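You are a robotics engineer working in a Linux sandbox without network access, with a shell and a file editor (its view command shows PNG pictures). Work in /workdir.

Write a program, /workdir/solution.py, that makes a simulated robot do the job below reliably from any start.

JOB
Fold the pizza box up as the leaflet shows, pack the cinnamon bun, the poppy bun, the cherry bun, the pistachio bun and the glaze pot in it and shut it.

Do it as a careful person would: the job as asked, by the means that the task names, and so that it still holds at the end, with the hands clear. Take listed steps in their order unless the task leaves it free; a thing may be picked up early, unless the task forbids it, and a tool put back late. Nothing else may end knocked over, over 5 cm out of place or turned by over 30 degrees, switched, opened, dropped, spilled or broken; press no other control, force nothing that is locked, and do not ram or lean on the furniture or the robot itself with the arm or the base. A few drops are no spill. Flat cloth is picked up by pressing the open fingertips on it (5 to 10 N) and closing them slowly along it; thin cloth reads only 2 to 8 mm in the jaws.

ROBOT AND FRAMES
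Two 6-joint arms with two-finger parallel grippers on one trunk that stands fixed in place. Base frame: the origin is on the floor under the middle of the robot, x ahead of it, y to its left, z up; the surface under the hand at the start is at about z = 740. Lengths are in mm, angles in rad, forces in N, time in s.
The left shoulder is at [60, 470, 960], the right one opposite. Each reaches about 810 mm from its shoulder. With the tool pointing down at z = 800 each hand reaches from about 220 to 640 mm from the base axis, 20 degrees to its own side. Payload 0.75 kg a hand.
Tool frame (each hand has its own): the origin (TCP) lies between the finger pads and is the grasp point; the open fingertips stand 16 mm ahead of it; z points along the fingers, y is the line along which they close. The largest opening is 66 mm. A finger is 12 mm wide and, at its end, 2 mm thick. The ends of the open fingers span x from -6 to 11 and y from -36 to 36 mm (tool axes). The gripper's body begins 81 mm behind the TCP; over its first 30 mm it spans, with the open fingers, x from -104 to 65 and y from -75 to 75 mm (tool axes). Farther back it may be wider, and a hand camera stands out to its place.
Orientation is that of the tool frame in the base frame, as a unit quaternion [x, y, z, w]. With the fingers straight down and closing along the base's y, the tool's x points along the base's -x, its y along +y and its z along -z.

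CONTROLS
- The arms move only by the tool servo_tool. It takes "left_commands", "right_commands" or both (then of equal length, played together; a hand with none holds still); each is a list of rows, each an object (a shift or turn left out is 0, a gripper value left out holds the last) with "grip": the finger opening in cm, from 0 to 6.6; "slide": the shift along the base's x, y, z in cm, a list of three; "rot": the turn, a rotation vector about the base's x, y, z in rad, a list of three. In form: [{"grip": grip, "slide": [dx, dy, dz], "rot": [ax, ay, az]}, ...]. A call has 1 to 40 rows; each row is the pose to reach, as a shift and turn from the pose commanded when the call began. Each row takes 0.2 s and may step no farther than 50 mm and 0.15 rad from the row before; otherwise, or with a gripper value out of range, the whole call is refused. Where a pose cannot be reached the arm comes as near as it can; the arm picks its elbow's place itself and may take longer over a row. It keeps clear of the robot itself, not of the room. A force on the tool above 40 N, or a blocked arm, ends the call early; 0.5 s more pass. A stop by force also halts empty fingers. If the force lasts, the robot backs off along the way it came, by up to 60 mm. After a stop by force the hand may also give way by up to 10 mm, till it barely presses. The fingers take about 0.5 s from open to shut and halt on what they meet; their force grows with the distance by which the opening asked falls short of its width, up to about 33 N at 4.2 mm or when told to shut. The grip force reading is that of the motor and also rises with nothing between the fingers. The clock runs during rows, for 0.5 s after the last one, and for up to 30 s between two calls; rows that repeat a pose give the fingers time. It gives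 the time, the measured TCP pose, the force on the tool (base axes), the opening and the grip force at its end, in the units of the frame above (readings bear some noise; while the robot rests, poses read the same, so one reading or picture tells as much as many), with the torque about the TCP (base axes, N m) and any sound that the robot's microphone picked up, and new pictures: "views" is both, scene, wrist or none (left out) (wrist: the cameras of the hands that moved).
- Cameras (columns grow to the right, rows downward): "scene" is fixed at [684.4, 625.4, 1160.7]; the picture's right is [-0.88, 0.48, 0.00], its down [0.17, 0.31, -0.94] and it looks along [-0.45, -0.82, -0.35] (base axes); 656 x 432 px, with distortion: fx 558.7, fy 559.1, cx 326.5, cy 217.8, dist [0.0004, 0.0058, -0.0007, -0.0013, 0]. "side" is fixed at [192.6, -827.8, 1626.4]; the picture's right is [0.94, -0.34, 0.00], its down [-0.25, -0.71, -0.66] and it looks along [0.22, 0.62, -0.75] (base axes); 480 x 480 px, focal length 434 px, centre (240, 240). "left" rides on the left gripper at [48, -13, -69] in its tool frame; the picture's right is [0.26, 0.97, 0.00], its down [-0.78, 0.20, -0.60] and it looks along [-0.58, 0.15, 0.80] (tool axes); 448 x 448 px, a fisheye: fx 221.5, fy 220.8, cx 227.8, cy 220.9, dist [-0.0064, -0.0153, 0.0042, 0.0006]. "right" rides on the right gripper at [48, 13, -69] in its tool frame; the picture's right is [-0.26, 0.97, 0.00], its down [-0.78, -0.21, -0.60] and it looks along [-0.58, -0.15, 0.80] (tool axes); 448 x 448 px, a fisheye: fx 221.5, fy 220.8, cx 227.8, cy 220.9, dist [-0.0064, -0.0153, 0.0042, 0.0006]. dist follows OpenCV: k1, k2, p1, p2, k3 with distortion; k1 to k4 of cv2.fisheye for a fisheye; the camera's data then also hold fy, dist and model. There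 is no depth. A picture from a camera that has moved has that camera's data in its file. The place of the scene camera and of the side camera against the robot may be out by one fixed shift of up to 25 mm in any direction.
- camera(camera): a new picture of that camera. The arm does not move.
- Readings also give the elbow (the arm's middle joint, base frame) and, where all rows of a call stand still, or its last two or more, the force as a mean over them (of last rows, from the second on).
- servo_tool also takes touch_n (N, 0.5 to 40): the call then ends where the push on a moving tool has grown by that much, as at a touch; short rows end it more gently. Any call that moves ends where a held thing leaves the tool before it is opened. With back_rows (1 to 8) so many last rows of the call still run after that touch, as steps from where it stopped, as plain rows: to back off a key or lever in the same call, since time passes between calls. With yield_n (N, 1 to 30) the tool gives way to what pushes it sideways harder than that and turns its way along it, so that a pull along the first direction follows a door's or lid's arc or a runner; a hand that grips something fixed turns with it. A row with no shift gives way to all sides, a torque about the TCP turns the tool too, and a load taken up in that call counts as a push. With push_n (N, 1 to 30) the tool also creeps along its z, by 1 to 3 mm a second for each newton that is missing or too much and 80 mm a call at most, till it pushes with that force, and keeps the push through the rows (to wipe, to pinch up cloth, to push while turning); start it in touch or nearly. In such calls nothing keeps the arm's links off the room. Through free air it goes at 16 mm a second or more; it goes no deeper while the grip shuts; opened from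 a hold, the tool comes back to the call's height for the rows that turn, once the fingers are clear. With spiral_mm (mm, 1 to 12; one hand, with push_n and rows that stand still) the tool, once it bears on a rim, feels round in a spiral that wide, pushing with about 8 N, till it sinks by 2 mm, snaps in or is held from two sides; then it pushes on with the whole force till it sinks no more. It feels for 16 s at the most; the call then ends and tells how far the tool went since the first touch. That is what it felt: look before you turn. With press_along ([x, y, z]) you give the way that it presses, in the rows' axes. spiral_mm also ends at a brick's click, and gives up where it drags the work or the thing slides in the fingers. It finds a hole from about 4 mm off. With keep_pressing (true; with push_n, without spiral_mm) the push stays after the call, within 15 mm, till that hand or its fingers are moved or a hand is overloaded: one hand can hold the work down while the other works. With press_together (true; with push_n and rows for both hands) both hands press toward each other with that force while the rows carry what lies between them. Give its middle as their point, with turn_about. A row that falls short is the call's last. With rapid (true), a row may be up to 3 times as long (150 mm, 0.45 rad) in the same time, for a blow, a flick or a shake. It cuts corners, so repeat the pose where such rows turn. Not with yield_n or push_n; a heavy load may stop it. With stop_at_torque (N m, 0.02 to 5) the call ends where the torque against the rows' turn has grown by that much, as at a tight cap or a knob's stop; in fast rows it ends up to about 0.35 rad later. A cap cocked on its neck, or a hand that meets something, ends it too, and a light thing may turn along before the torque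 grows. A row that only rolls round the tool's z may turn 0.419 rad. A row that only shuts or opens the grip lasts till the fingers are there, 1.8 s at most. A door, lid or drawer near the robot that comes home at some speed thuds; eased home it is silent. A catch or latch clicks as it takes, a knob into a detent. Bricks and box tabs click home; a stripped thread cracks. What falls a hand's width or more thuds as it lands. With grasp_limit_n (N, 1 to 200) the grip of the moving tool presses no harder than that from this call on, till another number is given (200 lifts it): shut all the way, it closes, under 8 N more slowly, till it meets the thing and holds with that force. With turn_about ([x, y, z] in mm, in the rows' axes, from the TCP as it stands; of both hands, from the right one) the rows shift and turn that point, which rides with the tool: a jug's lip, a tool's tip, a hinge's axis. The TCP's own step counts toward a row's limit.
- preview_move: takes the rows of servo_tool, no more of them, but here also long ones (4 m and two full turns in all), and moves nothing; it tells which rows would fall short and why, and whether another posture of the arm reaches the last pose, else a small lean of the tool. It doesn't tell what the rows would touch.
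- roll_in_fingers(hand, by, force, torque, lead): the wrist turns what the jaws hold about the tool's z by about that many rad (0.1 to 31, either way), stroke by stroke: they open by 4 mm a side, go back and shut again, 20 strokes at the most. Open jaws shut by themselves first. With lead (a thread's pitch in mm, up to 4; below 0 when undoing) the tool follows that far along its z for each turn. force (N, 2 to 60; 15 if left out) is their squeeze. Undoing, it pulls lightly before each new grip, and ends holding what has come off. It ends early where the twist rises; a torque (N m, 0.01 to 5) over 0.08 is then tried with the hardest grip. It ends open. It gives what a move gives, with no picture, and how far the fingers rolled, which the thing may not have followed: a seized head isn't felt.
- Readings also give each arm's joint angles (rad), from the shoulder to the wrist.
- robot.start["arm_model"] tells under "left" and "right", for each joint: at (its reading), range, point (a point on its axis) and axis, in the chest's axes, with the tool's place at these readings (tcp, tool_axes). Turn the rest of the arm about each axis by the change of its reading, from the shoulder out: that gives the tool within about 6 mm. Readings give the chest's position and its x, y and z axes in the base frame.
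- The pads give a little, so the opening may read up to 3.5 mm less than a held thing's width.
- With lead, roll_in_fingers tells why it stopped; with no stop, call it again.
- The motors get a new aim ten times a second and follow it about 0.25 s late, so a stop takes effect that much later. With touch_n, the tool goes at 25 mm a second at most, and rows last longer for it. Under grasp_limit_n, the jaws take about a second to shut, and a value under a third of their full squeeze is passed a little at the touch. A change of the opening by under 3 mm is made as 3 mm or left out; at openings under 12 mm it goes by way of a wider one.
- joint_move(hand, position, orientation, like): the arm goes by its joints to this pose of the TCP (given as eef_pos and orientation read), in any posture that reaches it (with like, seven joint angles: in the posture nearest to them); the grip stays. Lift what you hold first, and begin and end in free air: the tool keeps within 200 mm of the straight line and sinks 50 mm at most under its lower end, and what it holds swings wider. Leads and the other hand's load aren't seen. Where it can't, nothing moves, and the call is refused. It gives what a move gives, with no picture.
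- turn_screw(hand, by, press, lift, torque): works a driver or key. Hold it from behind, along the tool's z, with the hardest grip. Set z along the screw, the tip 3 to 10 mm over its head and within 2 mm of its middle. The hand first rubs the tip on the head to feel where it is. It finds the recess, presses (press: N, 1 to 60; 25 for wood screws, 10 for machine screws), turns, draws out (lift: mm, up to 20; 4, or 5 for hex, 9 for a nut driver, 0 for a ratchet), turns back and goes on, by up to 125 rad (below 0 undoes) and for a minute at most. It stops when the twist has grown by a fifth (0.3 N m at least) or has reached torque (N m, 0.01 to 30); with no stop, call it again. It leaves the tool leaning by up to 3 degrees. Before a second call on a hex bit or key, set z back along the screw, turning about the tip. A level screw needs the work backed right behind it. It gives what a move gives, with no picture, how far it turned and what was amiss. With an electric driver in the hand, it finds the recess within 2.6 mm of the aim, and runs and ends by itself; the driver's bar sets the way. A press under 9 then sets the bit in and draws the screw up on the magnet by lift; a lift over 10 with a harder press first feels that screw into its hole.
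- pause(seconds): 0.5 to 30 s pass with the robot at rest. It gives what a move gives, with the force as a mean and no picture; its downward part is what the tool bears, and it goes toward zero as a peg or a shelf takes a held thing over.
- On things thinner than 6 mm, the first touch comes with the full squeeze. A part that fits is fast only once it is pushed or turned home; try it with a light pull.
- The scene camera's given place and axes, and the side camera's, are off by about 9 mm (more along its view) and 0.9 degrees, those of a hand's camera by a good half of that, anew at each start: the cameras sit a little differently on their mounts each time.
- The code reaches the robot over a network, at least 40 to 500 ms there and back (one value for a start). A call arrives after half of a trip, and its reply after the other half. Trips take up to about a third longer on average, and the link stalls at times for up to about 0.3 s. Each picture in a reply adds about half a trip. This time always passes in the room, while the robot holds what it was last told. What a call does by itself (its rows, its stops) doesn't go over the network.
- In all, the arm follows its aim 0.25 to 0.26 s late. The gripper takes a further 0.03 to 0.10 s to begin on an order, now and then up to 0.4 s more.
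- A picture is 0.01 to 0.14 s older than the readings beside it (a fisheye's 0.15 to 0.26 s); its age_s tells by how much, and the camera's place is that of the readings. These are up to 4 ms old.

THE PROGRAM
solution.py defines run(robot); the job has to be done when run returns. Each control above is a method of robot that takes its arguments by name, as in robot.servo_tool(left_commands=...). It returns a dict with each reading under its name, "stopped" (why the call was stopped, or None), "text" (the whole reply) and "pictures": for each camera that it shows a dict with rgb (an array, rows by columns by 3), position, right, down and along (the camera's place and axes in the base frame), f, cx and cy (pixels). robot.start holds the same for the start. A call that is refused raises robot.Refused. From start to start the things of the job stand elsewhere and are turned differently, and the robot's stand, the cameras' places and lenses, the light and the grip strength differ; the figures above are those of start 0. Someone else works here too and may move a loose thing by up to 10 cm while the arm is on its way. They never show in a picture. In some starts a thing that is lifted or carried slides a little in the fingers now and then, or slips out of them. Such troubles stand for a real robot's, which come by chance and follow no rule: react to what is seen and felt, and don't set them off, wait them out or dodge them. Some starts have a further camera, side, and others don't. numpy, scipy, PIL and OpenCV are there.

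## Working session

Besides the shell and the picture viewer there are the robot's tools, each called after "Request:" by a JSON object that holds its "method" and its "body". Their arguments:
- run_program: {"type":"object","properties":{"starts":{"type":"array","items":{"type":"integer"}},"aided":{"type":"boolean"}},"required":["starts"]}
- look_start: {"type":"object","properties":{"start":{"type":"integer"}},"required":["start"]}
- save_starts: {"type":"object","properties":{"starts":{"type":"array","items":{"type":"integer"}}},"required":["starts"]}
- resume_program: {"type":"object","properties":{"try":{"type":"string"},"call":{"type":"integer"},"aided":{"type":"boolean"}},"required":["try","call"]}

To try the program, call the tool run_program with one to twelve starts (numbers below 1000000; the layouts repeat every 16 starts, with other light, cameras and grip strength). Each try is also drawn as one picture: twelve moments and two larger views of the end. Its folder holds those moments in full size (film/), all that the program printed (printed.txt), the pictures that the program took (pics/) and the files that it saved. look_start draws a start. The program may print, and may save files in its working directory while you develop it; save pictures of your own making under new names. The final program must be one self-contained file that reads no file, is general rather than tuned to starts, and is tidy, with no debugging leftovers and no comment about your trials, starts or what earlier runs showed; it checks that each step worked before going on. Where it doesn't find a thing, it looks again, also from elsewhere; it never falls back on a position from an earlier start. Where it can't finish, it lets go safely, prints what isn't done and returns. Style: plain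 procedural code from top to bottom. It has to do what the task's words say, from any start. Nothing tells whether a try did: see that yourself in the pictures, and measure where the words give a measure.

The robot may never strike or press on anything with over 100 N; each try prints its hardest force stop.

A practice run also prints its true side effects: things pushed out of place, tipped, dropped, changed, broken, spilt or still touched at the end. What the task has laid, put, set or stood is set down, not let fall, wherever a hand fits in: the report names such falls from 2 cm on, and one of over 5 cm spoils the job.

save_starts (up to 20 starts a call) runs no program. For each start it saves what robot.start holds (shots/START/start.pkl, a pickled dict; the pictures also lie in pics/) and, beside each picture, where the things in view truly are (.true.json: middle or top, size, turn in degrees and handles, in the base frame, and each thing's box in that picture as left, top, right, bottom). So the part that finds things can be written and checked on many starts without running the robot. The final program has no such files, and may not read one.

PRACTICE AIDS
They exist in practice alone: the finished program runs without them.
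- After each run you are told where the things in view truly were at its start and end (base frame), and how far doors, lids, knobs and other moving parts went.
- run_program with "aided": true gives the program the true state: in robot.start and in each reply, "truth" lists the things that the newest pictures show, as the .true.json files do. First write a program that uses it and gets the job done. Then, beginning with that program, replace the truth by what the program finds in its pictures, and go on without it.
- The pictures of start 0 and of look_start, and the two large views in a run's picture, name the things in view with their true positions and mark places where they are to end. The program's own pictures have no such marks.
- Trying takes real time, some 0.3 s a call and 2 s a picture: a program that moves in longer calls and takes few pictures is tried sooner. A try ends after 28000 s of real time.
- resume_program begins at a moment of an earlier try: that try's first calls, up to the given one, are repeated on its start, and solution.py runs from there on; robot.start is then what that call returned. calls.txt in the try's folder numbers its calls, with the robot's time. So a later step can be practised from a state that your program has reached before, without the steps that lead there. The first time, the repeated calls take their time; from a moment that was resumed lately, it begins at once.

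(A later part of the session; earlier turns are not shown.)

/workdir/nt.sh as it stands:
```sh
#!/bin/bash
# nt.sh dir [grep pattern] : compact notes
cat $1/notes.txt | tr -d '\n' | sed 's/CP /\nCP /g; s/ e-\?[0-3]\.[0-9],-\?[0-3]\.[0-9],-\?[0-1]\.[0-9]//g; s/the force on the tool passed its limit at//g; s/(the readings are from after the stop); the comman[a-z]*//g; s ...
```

```bash
cd /workdir && for s in 105 108 109 111 112; do echo == $s; ./nt.sh runs/079_start$s "CP (roll |pack|close)" | sed 's/CP \([a-z_]*\) call [^|{[]*//; s/room //g; s/ f[0-9]*\/2//g; s/w[0-9.]* g[0-9]*:[0-9/]* //g; s/F-\?[0-9]:[-0-9/]* //g; s/<0.[6-9][0-9]>[a-z]*:[-0-9,]* //g; s/ L[0-4]//g; s/:0\/[0-9/]*//g' | cut -c1-900; done
```

```text
== 105
[-136,-1.00>27 to 426,-120 y174] | CAL | w1.80/55/0 68/36/-4 36/52/0 F11:91/58/33 ~ S w18.3 z22.7 F18 89/87/77 [] ~ S w8.7 z24.6 F21 90/76/104 [] S w8.7 z26.3 F22 90/81/100 ['click, click'] |fw 91(90) 
[cin l 0.066 l0.42] . w46.2 g0.7 .  [pop l 0.091 l-0.15] . w46.2 g0.6 .  [pop r 0.111 l0.15] . w45.9 g0.7 .  [che l 0.061 l0.42] . w46.2 g0.8 .  [pis l 0.094 l0.00] . w46.2 g0.1 .  [gla l 0.106 l-0.42] . w39.9 g8.4 . | 
| lift |bw 20(0) l 2(-2) e1.0,-4.4,0.1 118 out press off sight [ 10.   7.   5.   8. -17.] |l 86(92) 
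== 108
[-133,-1.00>13 to 402,-114 y180] | [15,0.09>13 to 402,-114 y180] CAL | w2.0-0/55/1 65/38/-3 35/54/1 F11:91/58/33 ~ S w9.0 z19.8 F16 90/79/102 [] S w9.0 z22.6 F18 90/80/100 ['click, click'] |fw 91(90) 
[cin l 0.066 l0.42] . w46.0 g0.4 .  [pop l 0.064 l0.42] . w46.0 g0.6 .  [che l 0.061 l0.42] . w46.0 g0.7 .  [pis l 0.094 l0.00] . w46.0 g0.1 .  [gla l 0.092 l-0.30] . w39.8 g8.9 . | 
| lift |bw 19(0) l 3(0) 118 out press off sight [  8.  11.  11.   7. -23.] |l 83(92) e0.1,-4.5,0.2 
== 109
[-111,-1.00>56 to 348,-132 y180] | CAL | w2.00/59/-0 67/37/-4 36/53/1 F13:91/60/35 ~ S w18.2 z20.4 F17 89/84/81 [] ~ S w9.0 z18.7 F14 90/81/99 ['click, click'] |fw 91(90) 
[cin l 0.111 l0.15] . w45.6 g0.9 .  [pop l 0.110 l-0.30] . w45.9 g0.5 .  [che l 0.114 l0.15] . w45.9 g0.6 .  [pis l 0.116 l0.15] . w46.2 g0.5 .  [gla l 0.119 l0.00] . w38.9 g7.9 . | 
| lift:-0/9/84/86/84 |bw 21(-0) l 0(-2) e-0.3,-4.1,0.0 118:-0/28/84/86/85:-0/44/84/86/85:-0/62/86/87/87:-0/80/103/88/88 out:-0/82/96/88/88 press:-0/92/89/88/88 off:-0/92/88/88/88 sight [  7.   8.  10.   7. -22.] |l 85(92) 
== 111
[-138,-1.00>27 to 372,-150 y168] | CAL | w1.8-0/56/-0 67/37/-4 36/54/1 F11:91/62/29 S w18.9 z18.3 F20 89/84/81 [] ~ S w8.8 z16.5 F14 90/81/100 ['click, click'] |fw 90(90) 
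[cin r 0.104 l0.42] . w45.8 g0.3 .  [pop l 0.080 l-0.42] . w46.2 g0.7 .  [che l 0.061 l0.42] . w46.2 g0.7 .  [pis l 0.094 l0.00] . w46.2 g0.9 .  [gla l 0.107 l-0.15] (-0.40 9.9,-10.2)gla:40,-76,-0 |  [gla l 0.101 l-0.15] . w39.9 g9.1 . | 
| lift |bw 20(0) l 1(-2) 118 out press off sight [  8.   9.  10.   7. -19.] |l 93(92) e0.7,4.8,0.2 
== 112
[-112,-1.00>18 to 330,-150 y180] | [17,0.08>18 to 330,-150 y180] CAL | w2.2-0/60/0 68/37/-4 37/56/-1 F16:93/68/10 SHORT ['stopped in row 5 (left hand):  40 N '] |fw 53(51) wt 62(61) iw -2(2) [21,-0.23>16 to 300,-132 y186] | [16,0.12>23 to 318,-150 y174] | CAL | F20:97/62/6 SHORT ['stopped in row 4 (left hand):  40 N '] |fw 55(54) wt 67(60) iw 54(2) [32,-0.07>21 to 312,-120 y192] | [17,0.12>26 to 324,-120 y198] | CAL | F10:91/65/25 F16:91/63/38 S w20.9 z16.2 F20 89/91/71 [] S w8.8 z5.3 F16 90/80/100 ['click, click'] |fw 92(90) 
[cin r 0.109 l0.15] . w46.1 g1.1 .  [pop l 0.057 l0.42] . w46.1 g0.6 .  [che l 0.061 l-0.42] . w46.1 g0.0 .  [pis l 0.094 l0.00] . w46.1 g0.3 .  [gla l 0.081 l-0.30] . w39.4 g6.1 . | 
| lift |bw 21(0) l -0(-2) e0.9,-4.6,0.0 118 out press off sight [ 10.  10.  12.   7. -14.] |l 86(92) 
```

```bash
cd /workdir && ls && wc -l core.py see.py look.py fold.py pack.py main.py dbg.py && cat mk.sh && cat tmp/r.py
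```

```text
cal1.py
cal1_lib.py
cal2.py
cam.py
core.py
dbg.py
ed.py
fit0.py
fold.py
keep
kin.py
lib0.py
look.py
main.py
mk.sh
mock.py
mont.py
nt.sh
off.py
pack.py
pics
plot.py
pm.py
pr.sh
res.py
rnd.py
runs
see.py
shots
solution.py
start0
tmp
  330 core.py
  221 see.py
  206 look.py
  460 fold.py
  368 pack.py
   41 main.py
   98 dbg.py
 1724 total
#!/bin/bash
cd /workdir; cat core.py see.py look.py fold.py pack.py main.py dbg.py tmp/blob.py $1 > solution.py; python3 -m pyflakes solution.py 2>/dev/null | head; python3 -c "import ast;ast.parse(open('solution.py').read())"
DB['fix']=False
_run=run
def run(robot): guarded(robot,_run)
```

```bash
cd /workdir && cat core.py
```

```text
import re
from contextlib import suppress
from itertools import product
import numpy as np
import cv2
from scipy.ndimage import map_coordinates, gaussian_filter1d
from scipy.optimize import least_squares
from scipy.spatial.transform import Rotation

TABLE = 740.0
UP = np.array([0.0, 0.0, 1.0])
TIP = 16.0
JOINT_LO = np.array([-3.054, -1.815, 0.035, -3.054, -1.832, -3.054])
JOINT_HI = np.array([3.054, 1.221, 3.106, 3.054, 2.199, 3.054])
JOINT_STIFFNESS = np.array([150.0, 260.0, 430.0, 62.0, 100.0, 14.0])
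GEAR_LOSS = np.array([0.0, 0.35, 0.35, 0.0, 0.0, 0.0])
SHOULDER = {"left": (60.0, 470.0), "right": (60.0, -470.0)}
ARM = {}
NOW = {}


class Stuck(Exception):
    """The job can't be carried on."""


class Hindered(Exception):
    """A move was stopped, or is beyond the arm."""


def unit(v):
    v = np.asarray(v, float)
    return v / np.linalg.norm(v)


def rot_x(a):
    return np.array([[1, 0, 0], [0, np.cos(a), -np.sin(a)], [0, np.sin(a), np.cos(a)]])


def rot_y(a):
    return np.array([[np.cos(a), 0, np.sin(a)], [0, 1, 0], [-np.sin(a), 0, np.cos(a)]])


def rot_z(a):
    return np.array([[np.cos(a), -np.sin(a), 0], [np.sin(a), np.cos(a), 0], [0, 0, 1]])


def turn(rotvec):
    return Rotation.from_rotvec(rotvec).as_matrix()


def turn_between(R0, R1):
    return Rotation.from_matrix(R1 @ R0.T).as_rotvec()


def tool_axes(along, closing):
    z = unit(along)
    y = unit(np.asarray(closing, float) - z * (z @ closing))
    return np.column_stack([np.cross(y, z), y, z])


def forward(hand, q, jacobian=False):
    """Fingertip pose of an ideal arm at the joint angles q."""
    s = -1 if hand == "left" else 1
    shoulder = np.array([60.0, -470.0 * s, 960.0])
    R1 = rot_z(s * q[0])
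    R2 = R1 @ rot_y(q[1])
    elbow = shoulder + R2 @ [59.7, 0, 300]
    R3 = R2 @ rot_y(q[2])
    wrist = elbow + 300 * R3[:, 2]
    R4 = R3 @ rot_z(s * q[3])
    R = R4 @ rot_y(q[4]) @ rot_z(s * q[5])
    tip = wrist + (199.7 + TIP) * R[:, 2]
    if not jacobian:
        return tip, R
    axes = np.array([s * UP, R1[:, 1], R1[:, 1], s * R3[:, 2], R4[:, 1], s * R[:, 2]])
    return np.cross(axes, tip - np.array([shoulder, shoulder, elbow, wrist, wrist, wrist])).T


def inverse(hand, tip, R):
    """Joint angles of an ideal arm for a fingertip pose, or None beyond its reach."""
    s = -1 if hand == "left" else 1
    w = tip - (199.7 + TIP) * R[:, 2] - [60.0, -470.0 * s, 960.0]
    upper, fore, kink = np.hypot(59.7, 300), 300.0, np.arctan2(59.7, 300)
    c = (w @ w - upper ** 2 - fore ** 2) / (2 * upper * fore)
    if abs(c) > 1:
        return None
    bend, heading = np.arccos(c), np.arctan2(w[1], w[0])
    q2 = np.arctan2(np.hypot(w[0], w[1]), w[2]) - np.arctan2(fore * np.sin(bend), upper + fore * c) - kink
    M = (rot_z(heading) @ rot_y(q2 + bend + kink)).T @ R
    return np.array([s * heading, q2, bend + kink, s * np.arctan2(M[1, 2], M[0, 2]),
                     np.arccos(np.clip(M[2, 2], -1, 1)), s * np.arctan2(M[2, 1], -M[2, 0])])


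def true_pose(hand, q=None, cal=None):
    """Calibrated fingertip pose. cal: joint offsets (6), shift of the arm (3), camera shift (3) and turn (3)."""
    cal = ARM[hand]["cal"] if cal is None else cal
    tip, R = forward(hand, (ARM[hand]["q"] if q is None else q) + cal[:6])
    return tip + cal[6:9], R


def joints_for(hand, tip, R):
    cal = ARM[hand]["cal"]
    q = inverse(hand, np.asarray(tip, float) - cal[6:9], R)
    return None if q is None else q - cal[:6]


def joint_lag(hand, q, side):
    """Reading minus command that friction leaves; side is +1 for a joint that was rising, -1 for a falling one."""
    radius, lever = 306 * np.sin(q[1] + 0.196) + 300 * np.sin(q[1] + q[2]), -forward(hand, q, True)[2]
    rising = np.array([-2.7, 0.0254 * radius - 7.1, -2.7, 0.04 * lever[3] - 2.7, -3.5, -4.3])
    falling = np.array([2.7, 0.087 * radius + 3.9, 0.029 * lever[2] + 4.9, 0.05 * lever[3] + 1, 4.0, 2.2])
    return (rising * (1 + side) + falling * (1 - side)) / 2000


def take(reply):
    NOW["reply"] = reply
    NOW["clicks"] += sum(line.count("click") for line in reply["text"].split("\n") if line.startswith("heard"))
    for hand, arm in ARM.items():
        arm["q"] = np.array(reply[hand + "_joint angles"], float)[[0, 1, 3, 4, 5, 6]]
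        arm["width"] = reply[hand + "_grip_width"]
    return reply


def in_rows(poses):
    """Puts poses in between wherever a step from one to the next is too long for a row."""
    rows = {hand: [] for hand in poses}
    for i in range(len(next(iter(poses.values())))):
        ends = {hand: (poses[hand][i - 1] if i else ARM[hand]["sent"], poses[hand][i]) for hand in poses}
        parts = 1 + int(max(max(np.linalg.norm(b[0] - a[0]) / 48, np.linalg.norm(turn_between(a[1], b[1])) / 0.145) for a, b in ends.values()))
        for hand, (a, b) in ends.items():
            rows[hand] += [(a[0] + (b[0] - a[0]) * u, turn(turn_between(a[1], b[1]) * u) @ a[1], b[2]) for u in np.arange(1, parts + 1) / parts]
    return rows


def send(commands, carrying=False, **options):
    """Plays equally long lists of (joint command, opening) for one or both hands.
    Card that yields in the jaws reads as a lost hold, which counts only while something is carried."""
    rows = {hand: [forward(hand, q) + (grip,) for q, grip in steps] for hand, steps in commands.items()}
    rows = {hand: [(tip - TIP * R[:, 2], R, grip) for tip, R, grip in poses] for hand, poses in rows.items()}
    while all(rows.values()):
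        rows, call, done = in_rows(rows), dict(options), 40
        for hand, poses in rows.items():
            p0, R0 = ARM[hand]["sent"]
            call[hand + "_commands"] = [{"slide": ((p - p0) / 10).tolist(), "rot": turn_between(R0, R).tolist(), "grip": grip / 10}
                                        for p, R, grip in poses[:40]]
            ARM[hand]["sent"] = poses[:40][-1][:2]
        reply = take(NOW["robot"].servo_tool(**call))
        short = [hand for hand in ARM if reply["stopped"] or hand + " hand out of reach" in reply["text"]]
        for hand in short:
            ARM[hand]["sent"] = np.array(reply[hand + "_eef_pos"], float), Rotation.from_quat(reply[hand + "_orientation"]).as_matrix()
            ARM[hand]["unsure"] = True
        yielded = re.search(r"stopped in row (\d+).*held thing left", reply["text"])
        if yielded and not carrying:
            note("~")
            done = min(int(yielded.group(1)), len(next(iter(rows.values()))) - 1)
        elif short:
            note("SHORT %s" % [l[:130] for l in reply["text"].split("\n") if "out of reach" in l or "stopped" in l])
            for hand in short:
                ARM[hand]["aim"], ARM[hand]["trim"] = true_pose(hand), np.zeros(6)
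            raise Hindered
        rows = {hand: poses[done:] for hand, poses in rows.items()}


def step(tip, R, grip=None, force=None):
    return np.asarray(tip, float), R, grip, force


def follow(paths, **options):
    """Moves the hands along lists of steps, one a row, making up for joint friction and adding the forces asked.
    The fingers answer sooner than the arm, so they get their orders a row later."""
    count = max(len(path) + (path[-1][2] not in (None, path[-2][2] if len(path) > 1 else ARM[hand]["grip"])) for hand, path in paths.items())
    commands = {}
    for hand, path in paths.items():
        arm = ARM[hand]
        before = joints_for(hand, *arm["aim"])
        before = arm["q"] if before is None else before
        commands[hand] = []
        for tip, R, grip, force in path + path[-1:] * (count - len(path)):
            q = joints_for(hand, tip, R)
            if q is None:
                note("NOREACH")
                raise Hindered
            arm["side"] = np.clip(arm["side"] + (q - before) / 0.0015, -1, 1)
            arm["trim"] = arm["trim"] * np.exp(-np.abs(q - before) / 0.03)
            command = q - joint_lag(hand, q, arm["side"]) + arm["trim"]
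            if force is not None:
                command = command + forward(hand, q, True).T @ force / 1000 / JOINT_STIFFNESS * (1 - GEAR_LOSS * arm["side"])
            commands[hand].append((command, arm["grip"]))
            arm["grip"] = arm["grip"] if grip is None else float(np.clip(grip, 0, 66))
            before = q
        arm["aim"] = path[-1][:2]
    send(commands, **options)


def line(start, end, speed=120, grip=None, force=None):
    """Steps from one pose to another at about that many mm a second."""
    (p0, R0), (p1, R1) = start[:2], end[:2]
    p1, spin = np.asarray(p1, float), turn_between(R0, R1)
    count = int(np.ceil(max(np.linalg.norm(p1 - p0) / (0.2 * speed), np.linalg.norm(spin) / min(0.125, speed / 600), 0.5)))
    return [step(p0 + (p1 - p0) * u, turn(spin * u) @ R0, grip, force) for u in np.arange(1, count + 1) / count]


def move(hand, tip, R=None, speed=120, grip=None, force=None, hold=0, **options):
    aim = ARM[hand]["aim"]
    path = line(aim, (tip, aim[1] if R is None else R), speed, grip, force)
    follow({hand: path + path[-1:] * hold}, **options)


def wait(seconds):
    return take(NOW["robot"].pause(seconds=seconds))


def settle(hand, tolerance=1.2, tries=3):
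    """In free air, trims the joint commands till the fingertips are at their aim."""
    arm = ARM[hand]
    for _ in range(tries):
        if np.linalg.norm(true_pose(hand)[0] - arm["aim"][0]) < tolerance:
            return
        miss = joints_for(hand, *arm["aim"]) - arm["q"]
        off = np.abs(miss) > 0.0012
        onward = off & (miss * arm["side"] > 0)
        arm["trim"] = np.where(onward, arm["trim"] + np.clip(miss, -0.02, 0.02), np.where(off, 0, arm["trim"]))
        arm["side"] = np.where(off, np.sign(miss), arm["side"])
        follow({hand: [step(*arm["aim"])] * 2})


def jump(hand, tip, R):
    """Goes by the joints to a pose in free air; the commanded pose is known exactly afterwards."""
    arm = ARM[hand]
    q = joints_for(hand, tip, R)
    arm["side"], arm["trim"] = np.sign(q - arm["q"]), np.zeros(6)
    command = q - joint_lag(hand, q, arm["side"])
    p, Rc = forward(hand, command)
    p = p - TIP * Rc[:, 2]
    try:
        take(NOW["robot"].joint_move(hand=hand, position=p.tolist(), orientation=Rotation.from_matrix(Rc).as_quat().tolist(),
                                     like=np.insert(command, 2, 0).tolist()))
    except NOW["robot"].Refused:
        note("REFUSED")
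        return
    arm["sent"], arm["aim"], arm["unsure"] = (p, Rc), (np.asarray(tip, float), R), False


def begin(robot):
    NOW.update(robot=robot, clicks=0)
    for hand in ("left", "right"):
        ARM[hand] = {"cal": np.zeros(15), "side": np.zeros(6), "trim": np.zeros(6), "grip": 66.0, "unsure": True}
    take(robot.start)
    for hand, arm in ARM.items():
        arm["aim"] = true_pose(hand)
        arm["sent"] = (arm["aim"][0] - TIP * arm["aim"][1][:, 2], arm["aim"][1])
        picture, R = robot.start["pictures"][hand], Rotation.from_quat(robot.start[hand + "_orientation"]).as_matrix()
        axes = Rotation.from_matrix(np.column_stack([picture[key] for key in ("right", "down", "along")])).as_matrix()
        arm["mount"] = R.T @ axes, R.T @ np.subtract(picture["position"], robot.start[hand + "_eef_pos"]) - TIP * UP


# Balls that cover a hand, in tool axes from its fingertips, with their radii.
HAND_BALLS = np.array([(0, 34, -26, 25), (0, -34, -26, 25), (0, 30, -92, 51), (0, -30, -92, 51), (-82, 0, -135, 37), (56, 0, -96, 13), (0, 0, -171, 44)], float)


def hand_points(width):
    """Points all over the outside of a hand, in tool axes from its fingertips."""
    fingers = [(x, s * (width / 2 + y), -d) for d in range(0, 81, 5) for s in (1, -1)
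               for x in np.linspace(-1.5 - 0.49 * d, 8.5 + 0.2 * d, 3) for y in (0, 2 + 0.364 * d)]
    rail = [(x, y, -89) for x in (-20, 20) for y in range(-77, 78, 7)]
    camera = [(x, y, -84) for x in range(40, 65, 6) for y in (-30, 0, 30)]
    back = [(x, y, -110) for x in range(-106, -40, 6) for y in (-25, 25)]
    return np.array(fingers + rail + camera + back, float)


def body_gap(tip, R):
    """How far a hand keeps from the robot's bench and from the feet of its arms."""
    x, y, z = (tip + HAND_BALLS[:, :3] @ R.T).T
    beside, above = np.array([x - 180, np.hypot(x - 60, np.abs(y) - 470) - 112]), np.array([z - 842, z - 905])
    return (np.where(np.minimum(beside, above) > 0, np.hypot(beside, above), np.maximum(beside, above)) - HAND_BALLS[:, 3]).min()


def leeway(hand, path):
    """How well a path can be followed: the least distance from a joint's end in rad, below zero if it can't."""
    least, before = 1.0, None
    for tip, R in (s[:2] for s in path):
        q = joints_for(hand, tip, R)
        if q is None or (before is not None and np.abs(q - before).max() > 2.0):
            return -1.0
        least = min(least, (q - JOINT_LO).min() - 0.06, (JOINT_HI - q).min() - 0.06, q[4] - 0.25, (q[2] - 0.35) / 2, body_gap(tip, R) / 100)
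        before = q
    return least


def travel(hand, tip, R, grip=None, height=TABLE + 130, carrying=False):
    """Up, across at a safe height and down to a pose in free air. On the way across all joints turn evenly."""
    (here, R_here), there = ARM[hand]["aim"][:2], np.asarray(tip, float)
    up, over = np.r_[here[:2], max(height, here[2])], np.r_[there[:2], max(height, there[2])]
    first, last = (next((q for q in (joints_for(hand, high + (low - high) * u, axes) for u in (0, 0.3, 0.6, 1)) if q is not None), None)
                   for high, low, axes in ((up, here, R_here), (over, there, R)))
    if first is None or last is None:
        raise Hindered
    (up, _), (over, _) = true_pose(hand, first), true_pose(hand, last)
    pace = 0.5 if carrying else 1
    count = int(max(np.linalg.norm(over - up) / 40, np.abs(last - first).max() / 0.13) / pace) + 1
    across = []
    for u in np.arange(1, count + 1) / count:
        point, axes = true_pose(hand, first + (last - first) * u)
        raised = np.r_[point[:2], max(point[2], up[2] + (over[2] - up[2]) * u)]
        across.append(step(point if joints_for(hand, raised, axes) is None else raised, axes, grip))
    rise = line((here, R_here), (up, R_here), 150 * pace)
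    if ARM[hand]["unsure"]:
        follow({hand: rise}, carrying=carrying)
        jump(hand, up, R_here)
        rise = []
    follow({hand: rise + across + line((over, R), (there, R), 150 * pace, grip)}, carrying=carrying)


def draw_back(hand):
    """A hand that is down at its work opens a little and backs out, along its fingers or else by the shoulder."""
    arm = ARM[hand]
    tip, R = arm["aim"] = true_pose(hand)
    for end in ((tip - 50 * R[:, 2], R), true_pose(hand, arm["q"] - [0, 0.12, 0, 0, 0, 0])) if tip[2] < TABLE + 200 else ():
        with suppress(Hindered):
            return follow({hand: [step(*arm["aim"], arm["width"] + 12)] * 4 + line(arm["aim"], end, 50)})


def attempt(work, *details):
    """Does a piece of work and tells whether it ran to its end; if not, the hands draw back."""
    with suppress(Hindered):
        work(*details)
        return True
    for hand in ("right", "left"):
        draw_back(hand)
    return False
```

```bash
cd /workdir && sed -n 1,420p fold.py
```

```text
# Flaps that are raised off the table: the middle of the crease, the way the flap points, its width, and the places
# along the crease where a hand may take it.
FLAPS = {"right side": ((91.5, 0), (1, 0), 53.0, (0, -40, 40)), "left side": ((-91.5, 0), (-1, 0), 53.0, (0, -40, 40)),
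         "right wing": ((87, 258), (1, 0), 44.5, (0, -25, 25)), "left wing": ((-87, 258), (-1, 0), 44.5, (0, -25, 25)),
         "flap": ((0, 333.4), (0, 1), 44.3, (0, -35, 35)),
         "wall top": ((0, -149.5), (0, -1), 56.0, (0,)), "front wall": ((0, -96.5), (0, -1), 56.0, (0, -25, -50))}


def finger_at(point, R, offset, grip=None, force=None):
    """The step that puts the jaws' lowest corner, offset mm along their closing line, at a point."""
    return step(point - R @ [3.5 - 5 * np.tanh(12 * R[2, 0]), offset, 0], R, grip, force)


def flap_step(hold, tilt, u, z, offset, grip=None, press=0.0):
    """The hand tilts inward over a flap's crease. The point of the jaws that lies offset mm inward of their middle
    is u mm outside the crease and z mm over the table."""
    name, flip, lean, along = hold
    (x, y), (dx, dy) = FLAPS[name][:2]
    out = box_way(dx, dy)
    R = tool_axes(np.sin(tilt) * out - np.cos(tilt) * UP, flip * out) @ rot_y(lean)
    return finger_at(on_box(x + along * dy, y + along * dx, z) + u * out, R, -flip * offset, grip, -press * UP)


def flap_gap(steps, width):
    """How far the hand keeps from the lid's raised flap in these steps."""
    x, y, z = np.concatenate([(tip + hand_points(width) @ R.T - BOX["at"]) @ rot_z(BOX["yaw"]) for tip, R, _, _ in steps]).T
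    return np.max([np.abs(x) - 80, np.abs(y - 335) - 4, z - 47], axis=0).min()


def flap_hold(name, poses, hand="right", most_lean=1.0):
    """The best way for a hand to go through these poses at a flap, and its leeway; more lean than wanted counts as less leeway."""
    best = (-np.inf, -1.0, None)
    for lean, along, flip in product((0, -0.17, 0.17, -0.35, 0.35, -0.5, 0.5), FLAPS[name][3], (1, -1)):
        hold, cost, unwanted = (name, flip, lean, along), 0.15 * abs(lean) + abs(along) / 2000, 0.29 * max(abs(lean) - most_lean, 0)
        if best[0] <= 0.12 - cost - unwanted:
            steps = [flap_step(hold, *pose) for pose in poses]
            room = min(leeway(hand, steps), 0.12, (flap_gap(steps, 2 * poses[0][3]) - 2) / 50 if "wing" in name else 1) - unwanted
            best = max(best, (room - cost, room, hold))
    return best[2], best[1]


def bite_hold(name, top):
    return flap_hold(name, [(-0.08, -5, 70, 33), (-0.12, -5, 3, 33)] + [(t, -18, 3, 30) for t in (top / 3, top / 1.5, top)], most_lean=0)


def pinch_hold(name, top):
    bending = [(t, -r * np.sin(t), r * np.cos(t), 0) for t, r in ((0, 28), (top / 2, 28), (top, 28), (top - 0.8, 85))]
    return flap_hold(name, [(0, 25, 65, 0), (0, 25, 10, 0)] + bending, most_lean=0.2)


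def come_down(pose, grip, clear=20):
    """Brings the right hand to just over a pose, trims it there and lowers it."""
    travel("right", pose[0] + clear * UP, pose[1], grip, TABLE + 110)
    settle("right")
    move("right", pose[0], speed=50)


def tilt_at(name):
    along = true_pose("right")[1][:, 2]
    return np.arctan2(along @ box_way(*FLAPS[name][1]), -along[2])


def outer_height(name):
    tip, R = true_pose("right")
    return tip[2] + np.sign(R[:, 1] @ box_way(*FLAPS[name][1])) * R[2, 1] * ARM["right"]["width"] / 2


def bite(name, squeeze):
    """The outer finger slides over the table up to the flap's edge, the inner one stands on the card inside the crease,
    and the hand squeezes and tilts, which lifts the edge; then it lets the flap spring back."""
    arm, size, angle = ARM["right"], FLAPS[name][2], max(ANGLE[name], 0)
    flat = angle < np.radians(6)
    top = np.radians(33 if flat else 48)
    hold = bite_hold(name, top)[0]
    reach = size * np.cos(angle) + 2 * np.sin(angle)
    width = min(OPEN, reach + 13)
    inset, level, weight = width - reach, -0.04 + min(angle / 4, 0.05) * (not flat), max(21, 1.65 * squeeze)

    def sliding(u, press):
        return flap_step(hold, -0.085, reach + u, 0, -width / 2, width, press)

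    def standing(tilt, w, grip, press=weight):
        return flap_step(hold, tilt, -inset - 5, CARD, w / 2, grip, press)
    come_down(sliding(8, 3), width, 15 + size * np.sin(angle))
    follow({"right": [sliding(u, 3) for u in (8, 8, 5, 2, -1, -4, -5)] + [sliding(-5, 18)] * 2})
    if flat:
        ground = outer_height(name)
        for _ in range(4):
            follow({"right": [standing(level, width, width, 20)] * 2})
            gap = outer_height(name) - ground
            note("g%.1f" % gap)
            if gap > 0.15:
                level -= (gap - 0.2) / width
                break
            level += 0.015
    follow({"right": [standing(level, width, width)] * 2 + [standing(level, width - 1, width - 12)] * 4}, grasp_limit_n=squeeze)
    note("c%.0f" % (arm["width"] - width))
    inside = np.clip(arm["width"] + 1.5 - reach, 1, inset)
    if not flat and inside < min(8, inset - 3):
        raise Hindered  # the standing finger has slid to the crease, which would trap it
    tilts = np.r_[-0.02, 0.02, np.linspace(0, top, int(top / 0.08) + 1)[1:]]
    rise = np.minimum(np.sin(angle) + (3 + inside * np.sin(tilts)) / size, 0.8)
    widths = size * np.sqrt(1 - rise ** 2) + inside * np.cos(tilts)
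    widths += np.linspace(arm["width"] - widths[0], -3 * top, len(tilts))
    follow({"right": [standing(t, w, w - 9 - 8 * t, weight - 8 * t) for t, w in zip(tilts, widths)]})
    if arm["width"] > widths[-1] - 9 or not flat:
        wait(4)
    note("t%.0f" % (arm["width"] - widths[-1]), name)
    tilt = tilt_at(name)
    follow({"right": [standing(tilt, w, w, 6) for w in np.linspace(arm["width"], OPEN, 5)] + [standing(tilt, OPEN, OPEN, 6)]
            + [flap_step(hold, tilt * (1 - u), (inset + 12) * min(2 * u, 1) - inset - 5, CARD + 24 * u, OPEN / 2) for u in np.linspace(0, 1, 8)]})
    move("right", arm["aim"][0] + 50 * UP)


def pinch_over(name, top):
    """Stands a half raised flap upright between the fingers and holds it bent far inward, so that it springs back to upright."""
    arm, size, angle = ARM["right"], FLAPS[name][2], ANGLE[name]
    hold, overlap = pinch_hold(name, top)[0], 0.34 * size
    high = max(0.9 * size + 2 - overlap, 30)
    low = np.clip(size * np.sin(angle) + 2 - overlap, CARD + 1, high)
    inner, outer = (low - 3) / np.tan(angle) - 2, size * np.cos(angle) + 2
    middle = (inner + outer) / 2
    come_down(flap_step(hold, 0, middle, low, 0), abs(outer - inner) + 16, overlap + 15)
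    follow({"right": [flap_step(hold, 0, middle, low, 0, 0)] * 3
            + [flap_step(hold, 0, middle * (1 - u), low + (high - low) * u, 0, 0) for u in np.linspace(0, 1, 9)[1:]]
            + [flap_step(hold, 0, 0, high, 0, 0)] * 2 + [flap_step(hold, 0, 0, high - 2, 0, 0, 6)] * 2}, grasp_limit_n=200)
    note("r%.1f" % arm["width"], name)
    radius = true_pose("right")[0][2] - TABLE - 1.5
    top = min(top, np.arctan((radius + 86 * np.cos(hold[2]) - 20 * np.sin(abs(hold[2]))) / 77))

    def pinched(t, press):
        return flap_step(hold, t, -radius * np.sin(t), 1.5 + radius * np.cos(t), 0, 0, press)
    if 0.8 < arm["width"] < 4:
        follow({"right": [pinched(t, 6) for t in np.linspace(0, top, 10)] + [pinched(top, 6)]})
        wait(7)
        note("o", name)
        follow({"right": [pinched(t, 2) for t in np.linspace(tilt_at(name), top - 0.8, 7)]})
        ANGLE[name] = 0.635 * (top + 1.4)
    move("right", arm["aim"][0], grip=30 if arm["width"] < 4 else OPEN, hold=3)
    move("right", arm["aim"][0] - 60 * arm["aim"][1][:, 2])


def ear_step(corner, flip, degrees, width, z=CARD, press=0.0):
    """One finger stands on the floor inside a corner; the other is swung round it, from outside the side wall inward.
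    The hand first leans back, so that the standing finger props the side wall, and at the end away from that wall."""
    sx, sy = corner

    def ahead(a):
        return box_way(-sx * np.sin(np.radians(a)), sy * np.cos(np.radians(a)))
    way, bias = ahead(degrees - 90), 0.08 * flip * sx * sy
    lean = np.interp(degrees, (75, 150), (-0.1, 0.27)) + bias
    upright = np.interp(-bias, (-0.1, 0.27), (75, 150))
    R = tool_axes(0.06 * way - np.tan(lean) * ahead(degrees) - UP, flip * way)
    point = on_box(65.5 * sx, 51.7 * sy, z) - 5 * (1 - np.tanh(12 * lean)) * ahead(upright)
    return finger_at(point, R, -flip * width / 2, width if width > 3 else 0, -press * UP)


EAR_SWEEP = [(a, np.interp(a, (66, 80, 95, 120, 135, 150), (66, 57, 44, 25, 14, 2))) for a in range(30, 151, 6)]


def ear_hold(corner):
    return max((leeway("right", [ear_step(corner, flip, *EAR_SWEEP[0], 75)] + [ear_step(corner, flip, *s) for s in EAR_SWEEP[::2]]), flip)
               for flip in (1, -1))[::-1]


def fold_ear(corner):
    arm = ARM["right"]
    flip, room = ear_hold(corner)
    travel("right", *ear_step(corner, flip, *EAR_SWEEP[0], 75)[:2], OPEN, TABLE + 90)
    settle("right")
    follow({"right": line(arm["aim"], ear_step(corner, flip, *EAR_SWEEP[0]), 70) + [ear_step(corner, flip, *EAR_SWEEP[0], press=18)] * 2})
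    for i in range(0, len(EAR_SWEEP), 4):
        follow({"right": [ear_step(corner, flip, *s, press=20) for s in EAR_SWEEP[i:i + 4]]}, grasp_limit_n=200)
    wait(5)
    note("e", corner)
    follow({"right": [ear_step(corner, flip, *s, press=12) for s in ((144, 11), (138, 19), (132, 27), (126, 34), (120, 41), (114, 47), (108, 53))]})
    move("right", arm["aim"][0] + 75 * UP)


def box_route(at, yaw):
    """The box's places on the way to a new one."""
    count = int(max(np.linalg.norm(at - BOX["at"]) / 13, abs(yaw - BOX["yaw"]) / 0.04)) + 1
    return [{"at": BOX["at"] + (at - BOX["at"]) * u, "yaw": BOX["yaw"] + (yaw - BOX["yaw"]) * u} for u in np.arange(count + 1) / count]


def best_path(route, holds, pose):
    """The right hand's steps along the box's route, in the best of these holds, which are given with their costs."""
    rated = []
    for cost, hold in holds:
        path = []
        for place in route:
            BOX.update(place)
            path.append(pose(*hold))
        rated.append((min(leeway("right", path[::3] + path[-1:]), 0.12) - cost, len(rated), path))
    BOX.update(route[0])
    return max(rated)[2]


def haul(route, path):
    """Takes the box along its route; if the hand is stopped, the box has come as far as the hand."""
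    try:
        follow({"right": path[:1] * 4 + path + path[-1:]}, grasp_limit_n=200)
    finally:
        BOX.update(route[np.argmin([np.linalg.norm(pose[0] - ARM["right"]["aim"][0]) for pose in path])])


def drag_box(route):
    """Presses the fingertips on the box's floor and draws it over the table."""
    def pose(closing, lean, spot):
        return finger_at(on_box(0, spot, CARD), tool_axes(-UP, box_way(*closing)) @ rot_y(lean), 0, 20, -18 * UP)
    holds = product(((1, 0), (-1, 0), (0, 1), (0, -1)), (0, -0.3, 0.3), (0, 50))
    path = best_path(route, [(0.15 * abs(hold[1]) + hold[2] / 2000, hold) for hold in holds], pose)
    come_down(path[0], 20)
    haul(route, path)
    move("right", path[-1][0] + 70 * UP)


def slide_box(route, walls):
    """Takes one of these standing walls between the fingers and slides the box over the table. A loose wall is eased
    upright by that; a locked one is eased outward, where it leaves room for the lid's wing."""
    def pose(*hold):
        tilt = -0.05 if ANGLE["front wall"] > 1.4 else ANGLE[hold[0]] + 0.05 - np.pi / 2
        return flap_step(hold, tilt, -28 * np.sin(tilt), 28 * np.cos(tilt), 0, 0)
    holds = product(walls, (1, -1), (0, -0.3, 0.3), (0, -40, 40))
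    path = best_path(route, [(0.15 * abs(hold[2]) + abs(hold[3]) / 2000, hold) for hold in holds], pose)
    tip, R = path[0][:2]
    travel("right", tip - 45 * R[:, 2], R, 40, TABLE + 110)
    settle("right")
    move("right", tip, speed=70)
    haul(route, path)
    move("right", path[-1][0], grip=30, hold=2)
    move("right", path[-1][0] - 50 * path[-1][1][:, 2])


def room_at(needs, gap, at, yaw):
    """The least margin, in mm, with the box at these places. A need is a kind and a point of the box: the right or the
    left hand has to reach it, the table has to be under it, or it has to be clear; the card keeps a gap from other things."""
    def spots(points):
        return at[:, None] + np.array(points, float) @ rot_z(yaw).T
    card = (card_points()[::3] - BOX["at"]) @ rot_z(BOX["yaw"])
    margins = [charted("clear", spots(card)) - gap + 15 * (card[:, 2] > 20), charted("inside", spots([(80, -80, 0), (80, 80, 0), (0, 240, 0)]))]
    for kind, x, y in needs:
        spot = spots([(x, y, 0)])
        reach = np.hypot(spot[..., 0] - 60, spot[..., 1] - (470 if kind == "left" else -470))
        margins.append(615 - reach if kind == "left" else np.min([590 - reach, reach - 230, spot[..., 0] - 205], 0) if kind == "right" else charted(kind, spot))
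    return np.hstack(margins).min(1)


def best_place(needs, gap, ease, turnable, pull):
    """The place and turn that leave the most room and ease, drawn toward the left shoulder by pull, on a way that is clear."""
    old, rates = dict(BOX), []
    places = np.stack(np.meshgrid(np.arange(300, 540, 6.0), np.arange(-420, 60, 6.0), [TABLE]), -1).reshape(-1, 3)
    yaws = np.pi + np.radians(np.arange(-18, 25, 6)) if turnable else np.array([old["yaw"]])
    cramped = min(room_at([], 3, old["at"][None], old["yaw"])[0], 0)
    for yaw in yaws:
        way = np.min([room_at([], 3, old["at"] + (places - old["at"]) * u, old["yaw"] + (yaw - old["yaw"]) * u) for u in (0.25, 0.5, 0.75)], 0)
        rates.append(np.minimum(room_at(needs, gap, places, yaw), 5 if pull else 40) + 3 * np.minimum(way - cramped, 0) - 25 * abs(yaw - np.pi)
                     - 0.02 * np.linalg.norm(places - old["at"], axis=1) - pull * np.linalg.norm(places[:, :2] - SHOULDER["left"], axis=1))
    rates, tried = np.array(rates), []
    while len(tried) < 150 and rates.max() > max(tried, default=[-np.inf])[0]:
        i, j = np.unravel_index(rates.argmax(), rates.shape)
        BOX.update(at=places[j], yaw=yaws[i])
        tried.append((rates[i, j] + 250 * min(ease() - 0.12, 0), i, j))
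        rates[np.hypot(100 * (yaws - yaws[i])[:, None], np.linalg.norm(places - places[j], axis=1)) < 17 + len(tried) / 5] = -np.inf
    BOX.update(old)
    return places[max(tried)[2]].copy(), yaws[max(tried)[1]]


def make_room(name, needs, gap, ease, enough=0.0, pull=0.0):
    """Moves the box, if it has too little room or the arms too little ease for the next piece of work, and looks at the
    named panel again."""
    for _ in range(3):
        walls = [wall for wall in ("right side", "left side") if ANGLE[wall] > 1.1]
        room = room_at(needs, gap, BOX["at"][None], BOX["yaw"])[0]
        if room > enough and ease() > 0.04 and (abs(BOX["yaw"] - np.pi) < 0.45 or not walls):
            return
        at, yaw = best_place(needs, gap, ease, bool(walls), pull)
        note("[room %.0f,%.2f>%.0f to %d,%d y%.0f]" % (room, ease(), room_at(needs, gap, at[None], yaw)[0], at[0], at[1], np.degrees(yaw)))
        if np.linalg.norm(at - BOX["at"]) < 10 and abs(yaw - BOX["yaw"]) < 0.06:
            return
        if walls:
            attempt(slide_box, box_route(at, yaw), walls)
        else:
            attempt(drag_box, box_route(at, yaw))
        look_at(name, {})


def raise_flap(name, least, top, squeeze, half=29):
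    """Works at a flap till it keeps at least that many degrees: with bites up to the angle half, then with pinches, which
    tilt it top degrees past upright. The squeeze of the bites grows while they don't lift it and drops if they slip."""
    crease, out, size = np.array(FLAPS[name][0]), np.array(FLAPS[name][1]), FLAPS[name][2]
    needs = [("right", *crease), ("right", *crease + 0.6 * size * out), ("inside", *crease + (size + 14) * out), ("clear", *crease + (size + 36) * out)]
    enough, force, top = 0, squeeze, np.radians(top)
    look_at(name, {name: (0, 30 if ANGLE[name] < 0.2 else 105)})
    for _ in range(24):
        if ANGLE[name] > np.radians(least):
            return
        low = ANGLE[name] < np.radians(half)
        make_room(name, needs, 18, lambda: min(pinch_hold(name, top)[1], bite_hold(name, 0.84)[1] if low else 1), enough)
        done = attempt(bite, name, force) if low else attempt(pinch_over, name, top)
        look_at(name)
        force = min(1.13 * force, 16) if ANGLE[name] < np.radians(6) else squeeze if done else 0.85 * min(force, squeeze)
        enough, least = 0 if done else np.inf, least if low else least - 0.4
    raise Stuck("the %s does not stay up" % name)


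def turn_ear_in(name):
    corner, enough = (1 if "right" in name else -1, 1 if "back" in name else -1), 0
    needs = [("right", 65 * corner[0], 52 * corner[1]), ("clear", 150 * corner[0], 80 * corner[1])]
    look_at(name, {name: (-9, 30)})
    for _ in range(5):
        make_room(name, needs, 8, lambda: ear_hold(corner)[1], enough)
        enough = 0 if attempt(fold_ear, corner) else 35
        look_at(name, {name: (-9, 105), PANELS[name][0]: (60, 96)})
        if ANGLE[name] > np.radians(72):
            return
    raise Stuck("the %s does not stay in" % name)


def floor_hold():
    """The step in which the right hand's fingertips hold the box's floor down, leaning back over the lid, and its leeway."""
    rated = []
    for lean in (0.5, 0.35):
        R = tool_axes(box_way(0, -np.sin(lean), -np.cos(lean)), box_way(1, 0))
        pose = finger_at(on_box(0, 5, CARD), R if R[:, 0] @ box_way(0, -1) > 0 else R @ rot_z(np.pi), 0, 40, -18 * UP)
        rated.append((pose, leeway("right", [pose])))
    return max(rated, key=lambda hold: min(hold[1], 0.1))


def lifting(wall, grip=0, back=0):
    """The jaws hold the inner wall near its edge, while the front wall stands at that angle."""
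    way = min(wall + ANGLE["wall top"], 1.71)
    return way - np.pi / 2, 53 * np.cos(wall) + (38 + back) * np.cos(way), 1.5 + 53 * np.sin(wall) + (38 + back) * np.sin(way), 0, grip


def ploughing(wall, gap=0, back=0):
    """The back of the inner finger lies under the top of the front wall, which stands at that angle."""
    slant = np.interp(wall, (0.6, 1.1), (0.62, 0.8))
    face = slant - 0.35
    offset = 3.5 + gap + max(0, 9 * np.sin(wall + face - np.pi / 2))
    u = 55 * np.cos(wall) + (back - 9) * np.sin(face) + offset * np.cos(face)
    z = 1.5 + 55 * np.sin(wall) + (back - 9) * np.cos(face) - offset * np.sin(face)
    return -slant, u, z, 7, 14, 0


def folding(degrees):
    """The outer finger props the upright front wall; the inner one has brought the inner wall round by that angle from flat."""
    slope, tilt, lever = np.radians(degrees), np.interp(degrees, (150, 215), (0.8, 0)), np.interp(degrees, (180, 250), (25, 39))
    u = -6.5 + lever * np.cos(slope) + 1.5 * np.sin(slope)
    z = np.interp(degrees, (145, 190), (58, 54)) + lever * np.sin(slope) - 1.5 * np.cos(slope)
    width = (1.5 - u) / np.cos(tilt)
    return -tilt, u, z, width / 2, width, np.interp(degrees, (165, 220), (0, 6))


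CLIMB = [(3, 50, 14), (3, 54, 14), (1.5, 57, 17), (-2, 60, 20), (-6, 62, 23), (-10, 64, 26), (-14, 66, 29), (-18, 68, 32), (-22, 70, 36), (-26, 71, 40)]


def roll_hold():
    return flap_hold("front wall", [lifting(0, back=45), lifting(0), lifting(1.25), ploughing(0.6, 12, 50), ploughing(0.6, 12)]
                     + [folding(degrees) for degrees in (150, 180, 215, 250)] + [(0, 1.5, 65, -15)], "left")


def left_through(hold, poses, **options):
    follow({"left": [flap_step(hold, *pose) for pose in poses]}, **options)


def left_to(hold, over, pose, grip):
    travel("left", *flap_step(hold, *over)[:2], grip, TABLE + 130)
    settle("left")
    move("left", flap_step(hold, *pose)[0], speed=60)


def crease_front(hold):
    """Takes the inner wall, which stands up from the front wall, and lifts that far enough to keep a slope."""
    arm, angle = ARM["left"], ANGLE["front wall"]
    left_to(hold, lifting(angle, back=45), lifting(angle), 34)
    left_through(hold, [lifting(angle)] * 5, grasp_limit_n=200)
    note("w%.1f" % arm["width"], "roll")
    if not 0.8 < arm["width"] < 4:
        raise Hindered
    left_through(hold, [lifting(wall) for wall in np.linspace(angle, 1.25, 20)])
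    wait(5)
    note("", "roll")
    left_through(hold, [lifting(wall) for wall in np.linspace(1.25, 0.7, 7)])
    ANGLE["front wall"] = 0.6
    move("left", arm["aim"][0], grip=34, hold=2)
    move("left", arm["aim"][0] - 40 * arm["aim"][1][:, 2])
    note("", "roll")


def fold_inner_wall(hold):
    """Pushes the front wall upright, climbs over it with one finger and folds the inner wall down over the ears."""
    angle = ANGLE["front wall"]
    left_to(hold, ploughing(angle, 12, 50), ploughing(angle, 8), 14)
    path = [ploughing(wall) for wall in np.linspace(angle, np.pi / 2, 12)]
    path += [(-0.8, u, z, width / 2, width, 0) for u, z, width in CLIMB] + [folding(degrees) for degrees in range(150, 251, 5)]
    for i in range(0, len(path), 4):
        left_through(hold, path[i:i + 4], grasp_limit_n=200)
        note("F%.0f:" % NOW["reply"]["left_force"][2], "roll")


def stroke_home(hold):
    """Closes the fingers on the double wall and strokes it down, harder each time, till its tabs click into the floor."""
    arm = ARM["left"]
    for squeeze in (9, 12, 15):
        for width in (18, 15, 12, 9, 7, 7):
            left_through(hold, [(0, 1.5, 16, -max(width, arm["width"] - 2) / 2, min(width, arm["width"]) - 2, 3)] * 3, grasp_limit_n=200)
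            note("w%.1f g%.0f:" % (arm["width"], NOW["reply"]["left_gripper_force"]), "roll")
            if arm["width"] < 10:
                break
        left_through(hold, [(0, 1.5, 16, -4.5, 0, 3)] * 3 + [(0, 1.5, z, -4.5, 0, 2 * squeeze) for z in (16, 14, 12, 10, 8, 8)], grasp_limit_n=squeeze)
        note("S w%.1f z%.1f F%.0f " % (arm["width"], true_pose("left")[0][2] - TABLE, NOW["reply"]["left_force"][2]), "roll")
        left_through(hold, [(0, 1.5, 9, -width / 2, width, 2) for width in (9, 14, 14, 18, 22)])
        note("", "heard")
        if NOW["clicks"] >= 2:
            break
    left_through(hold, [(0, 1.5, 12, -13, 30)] * 2 + [(0, 1.5, z, -11, 30) for z in (30, 48, 66)])
```

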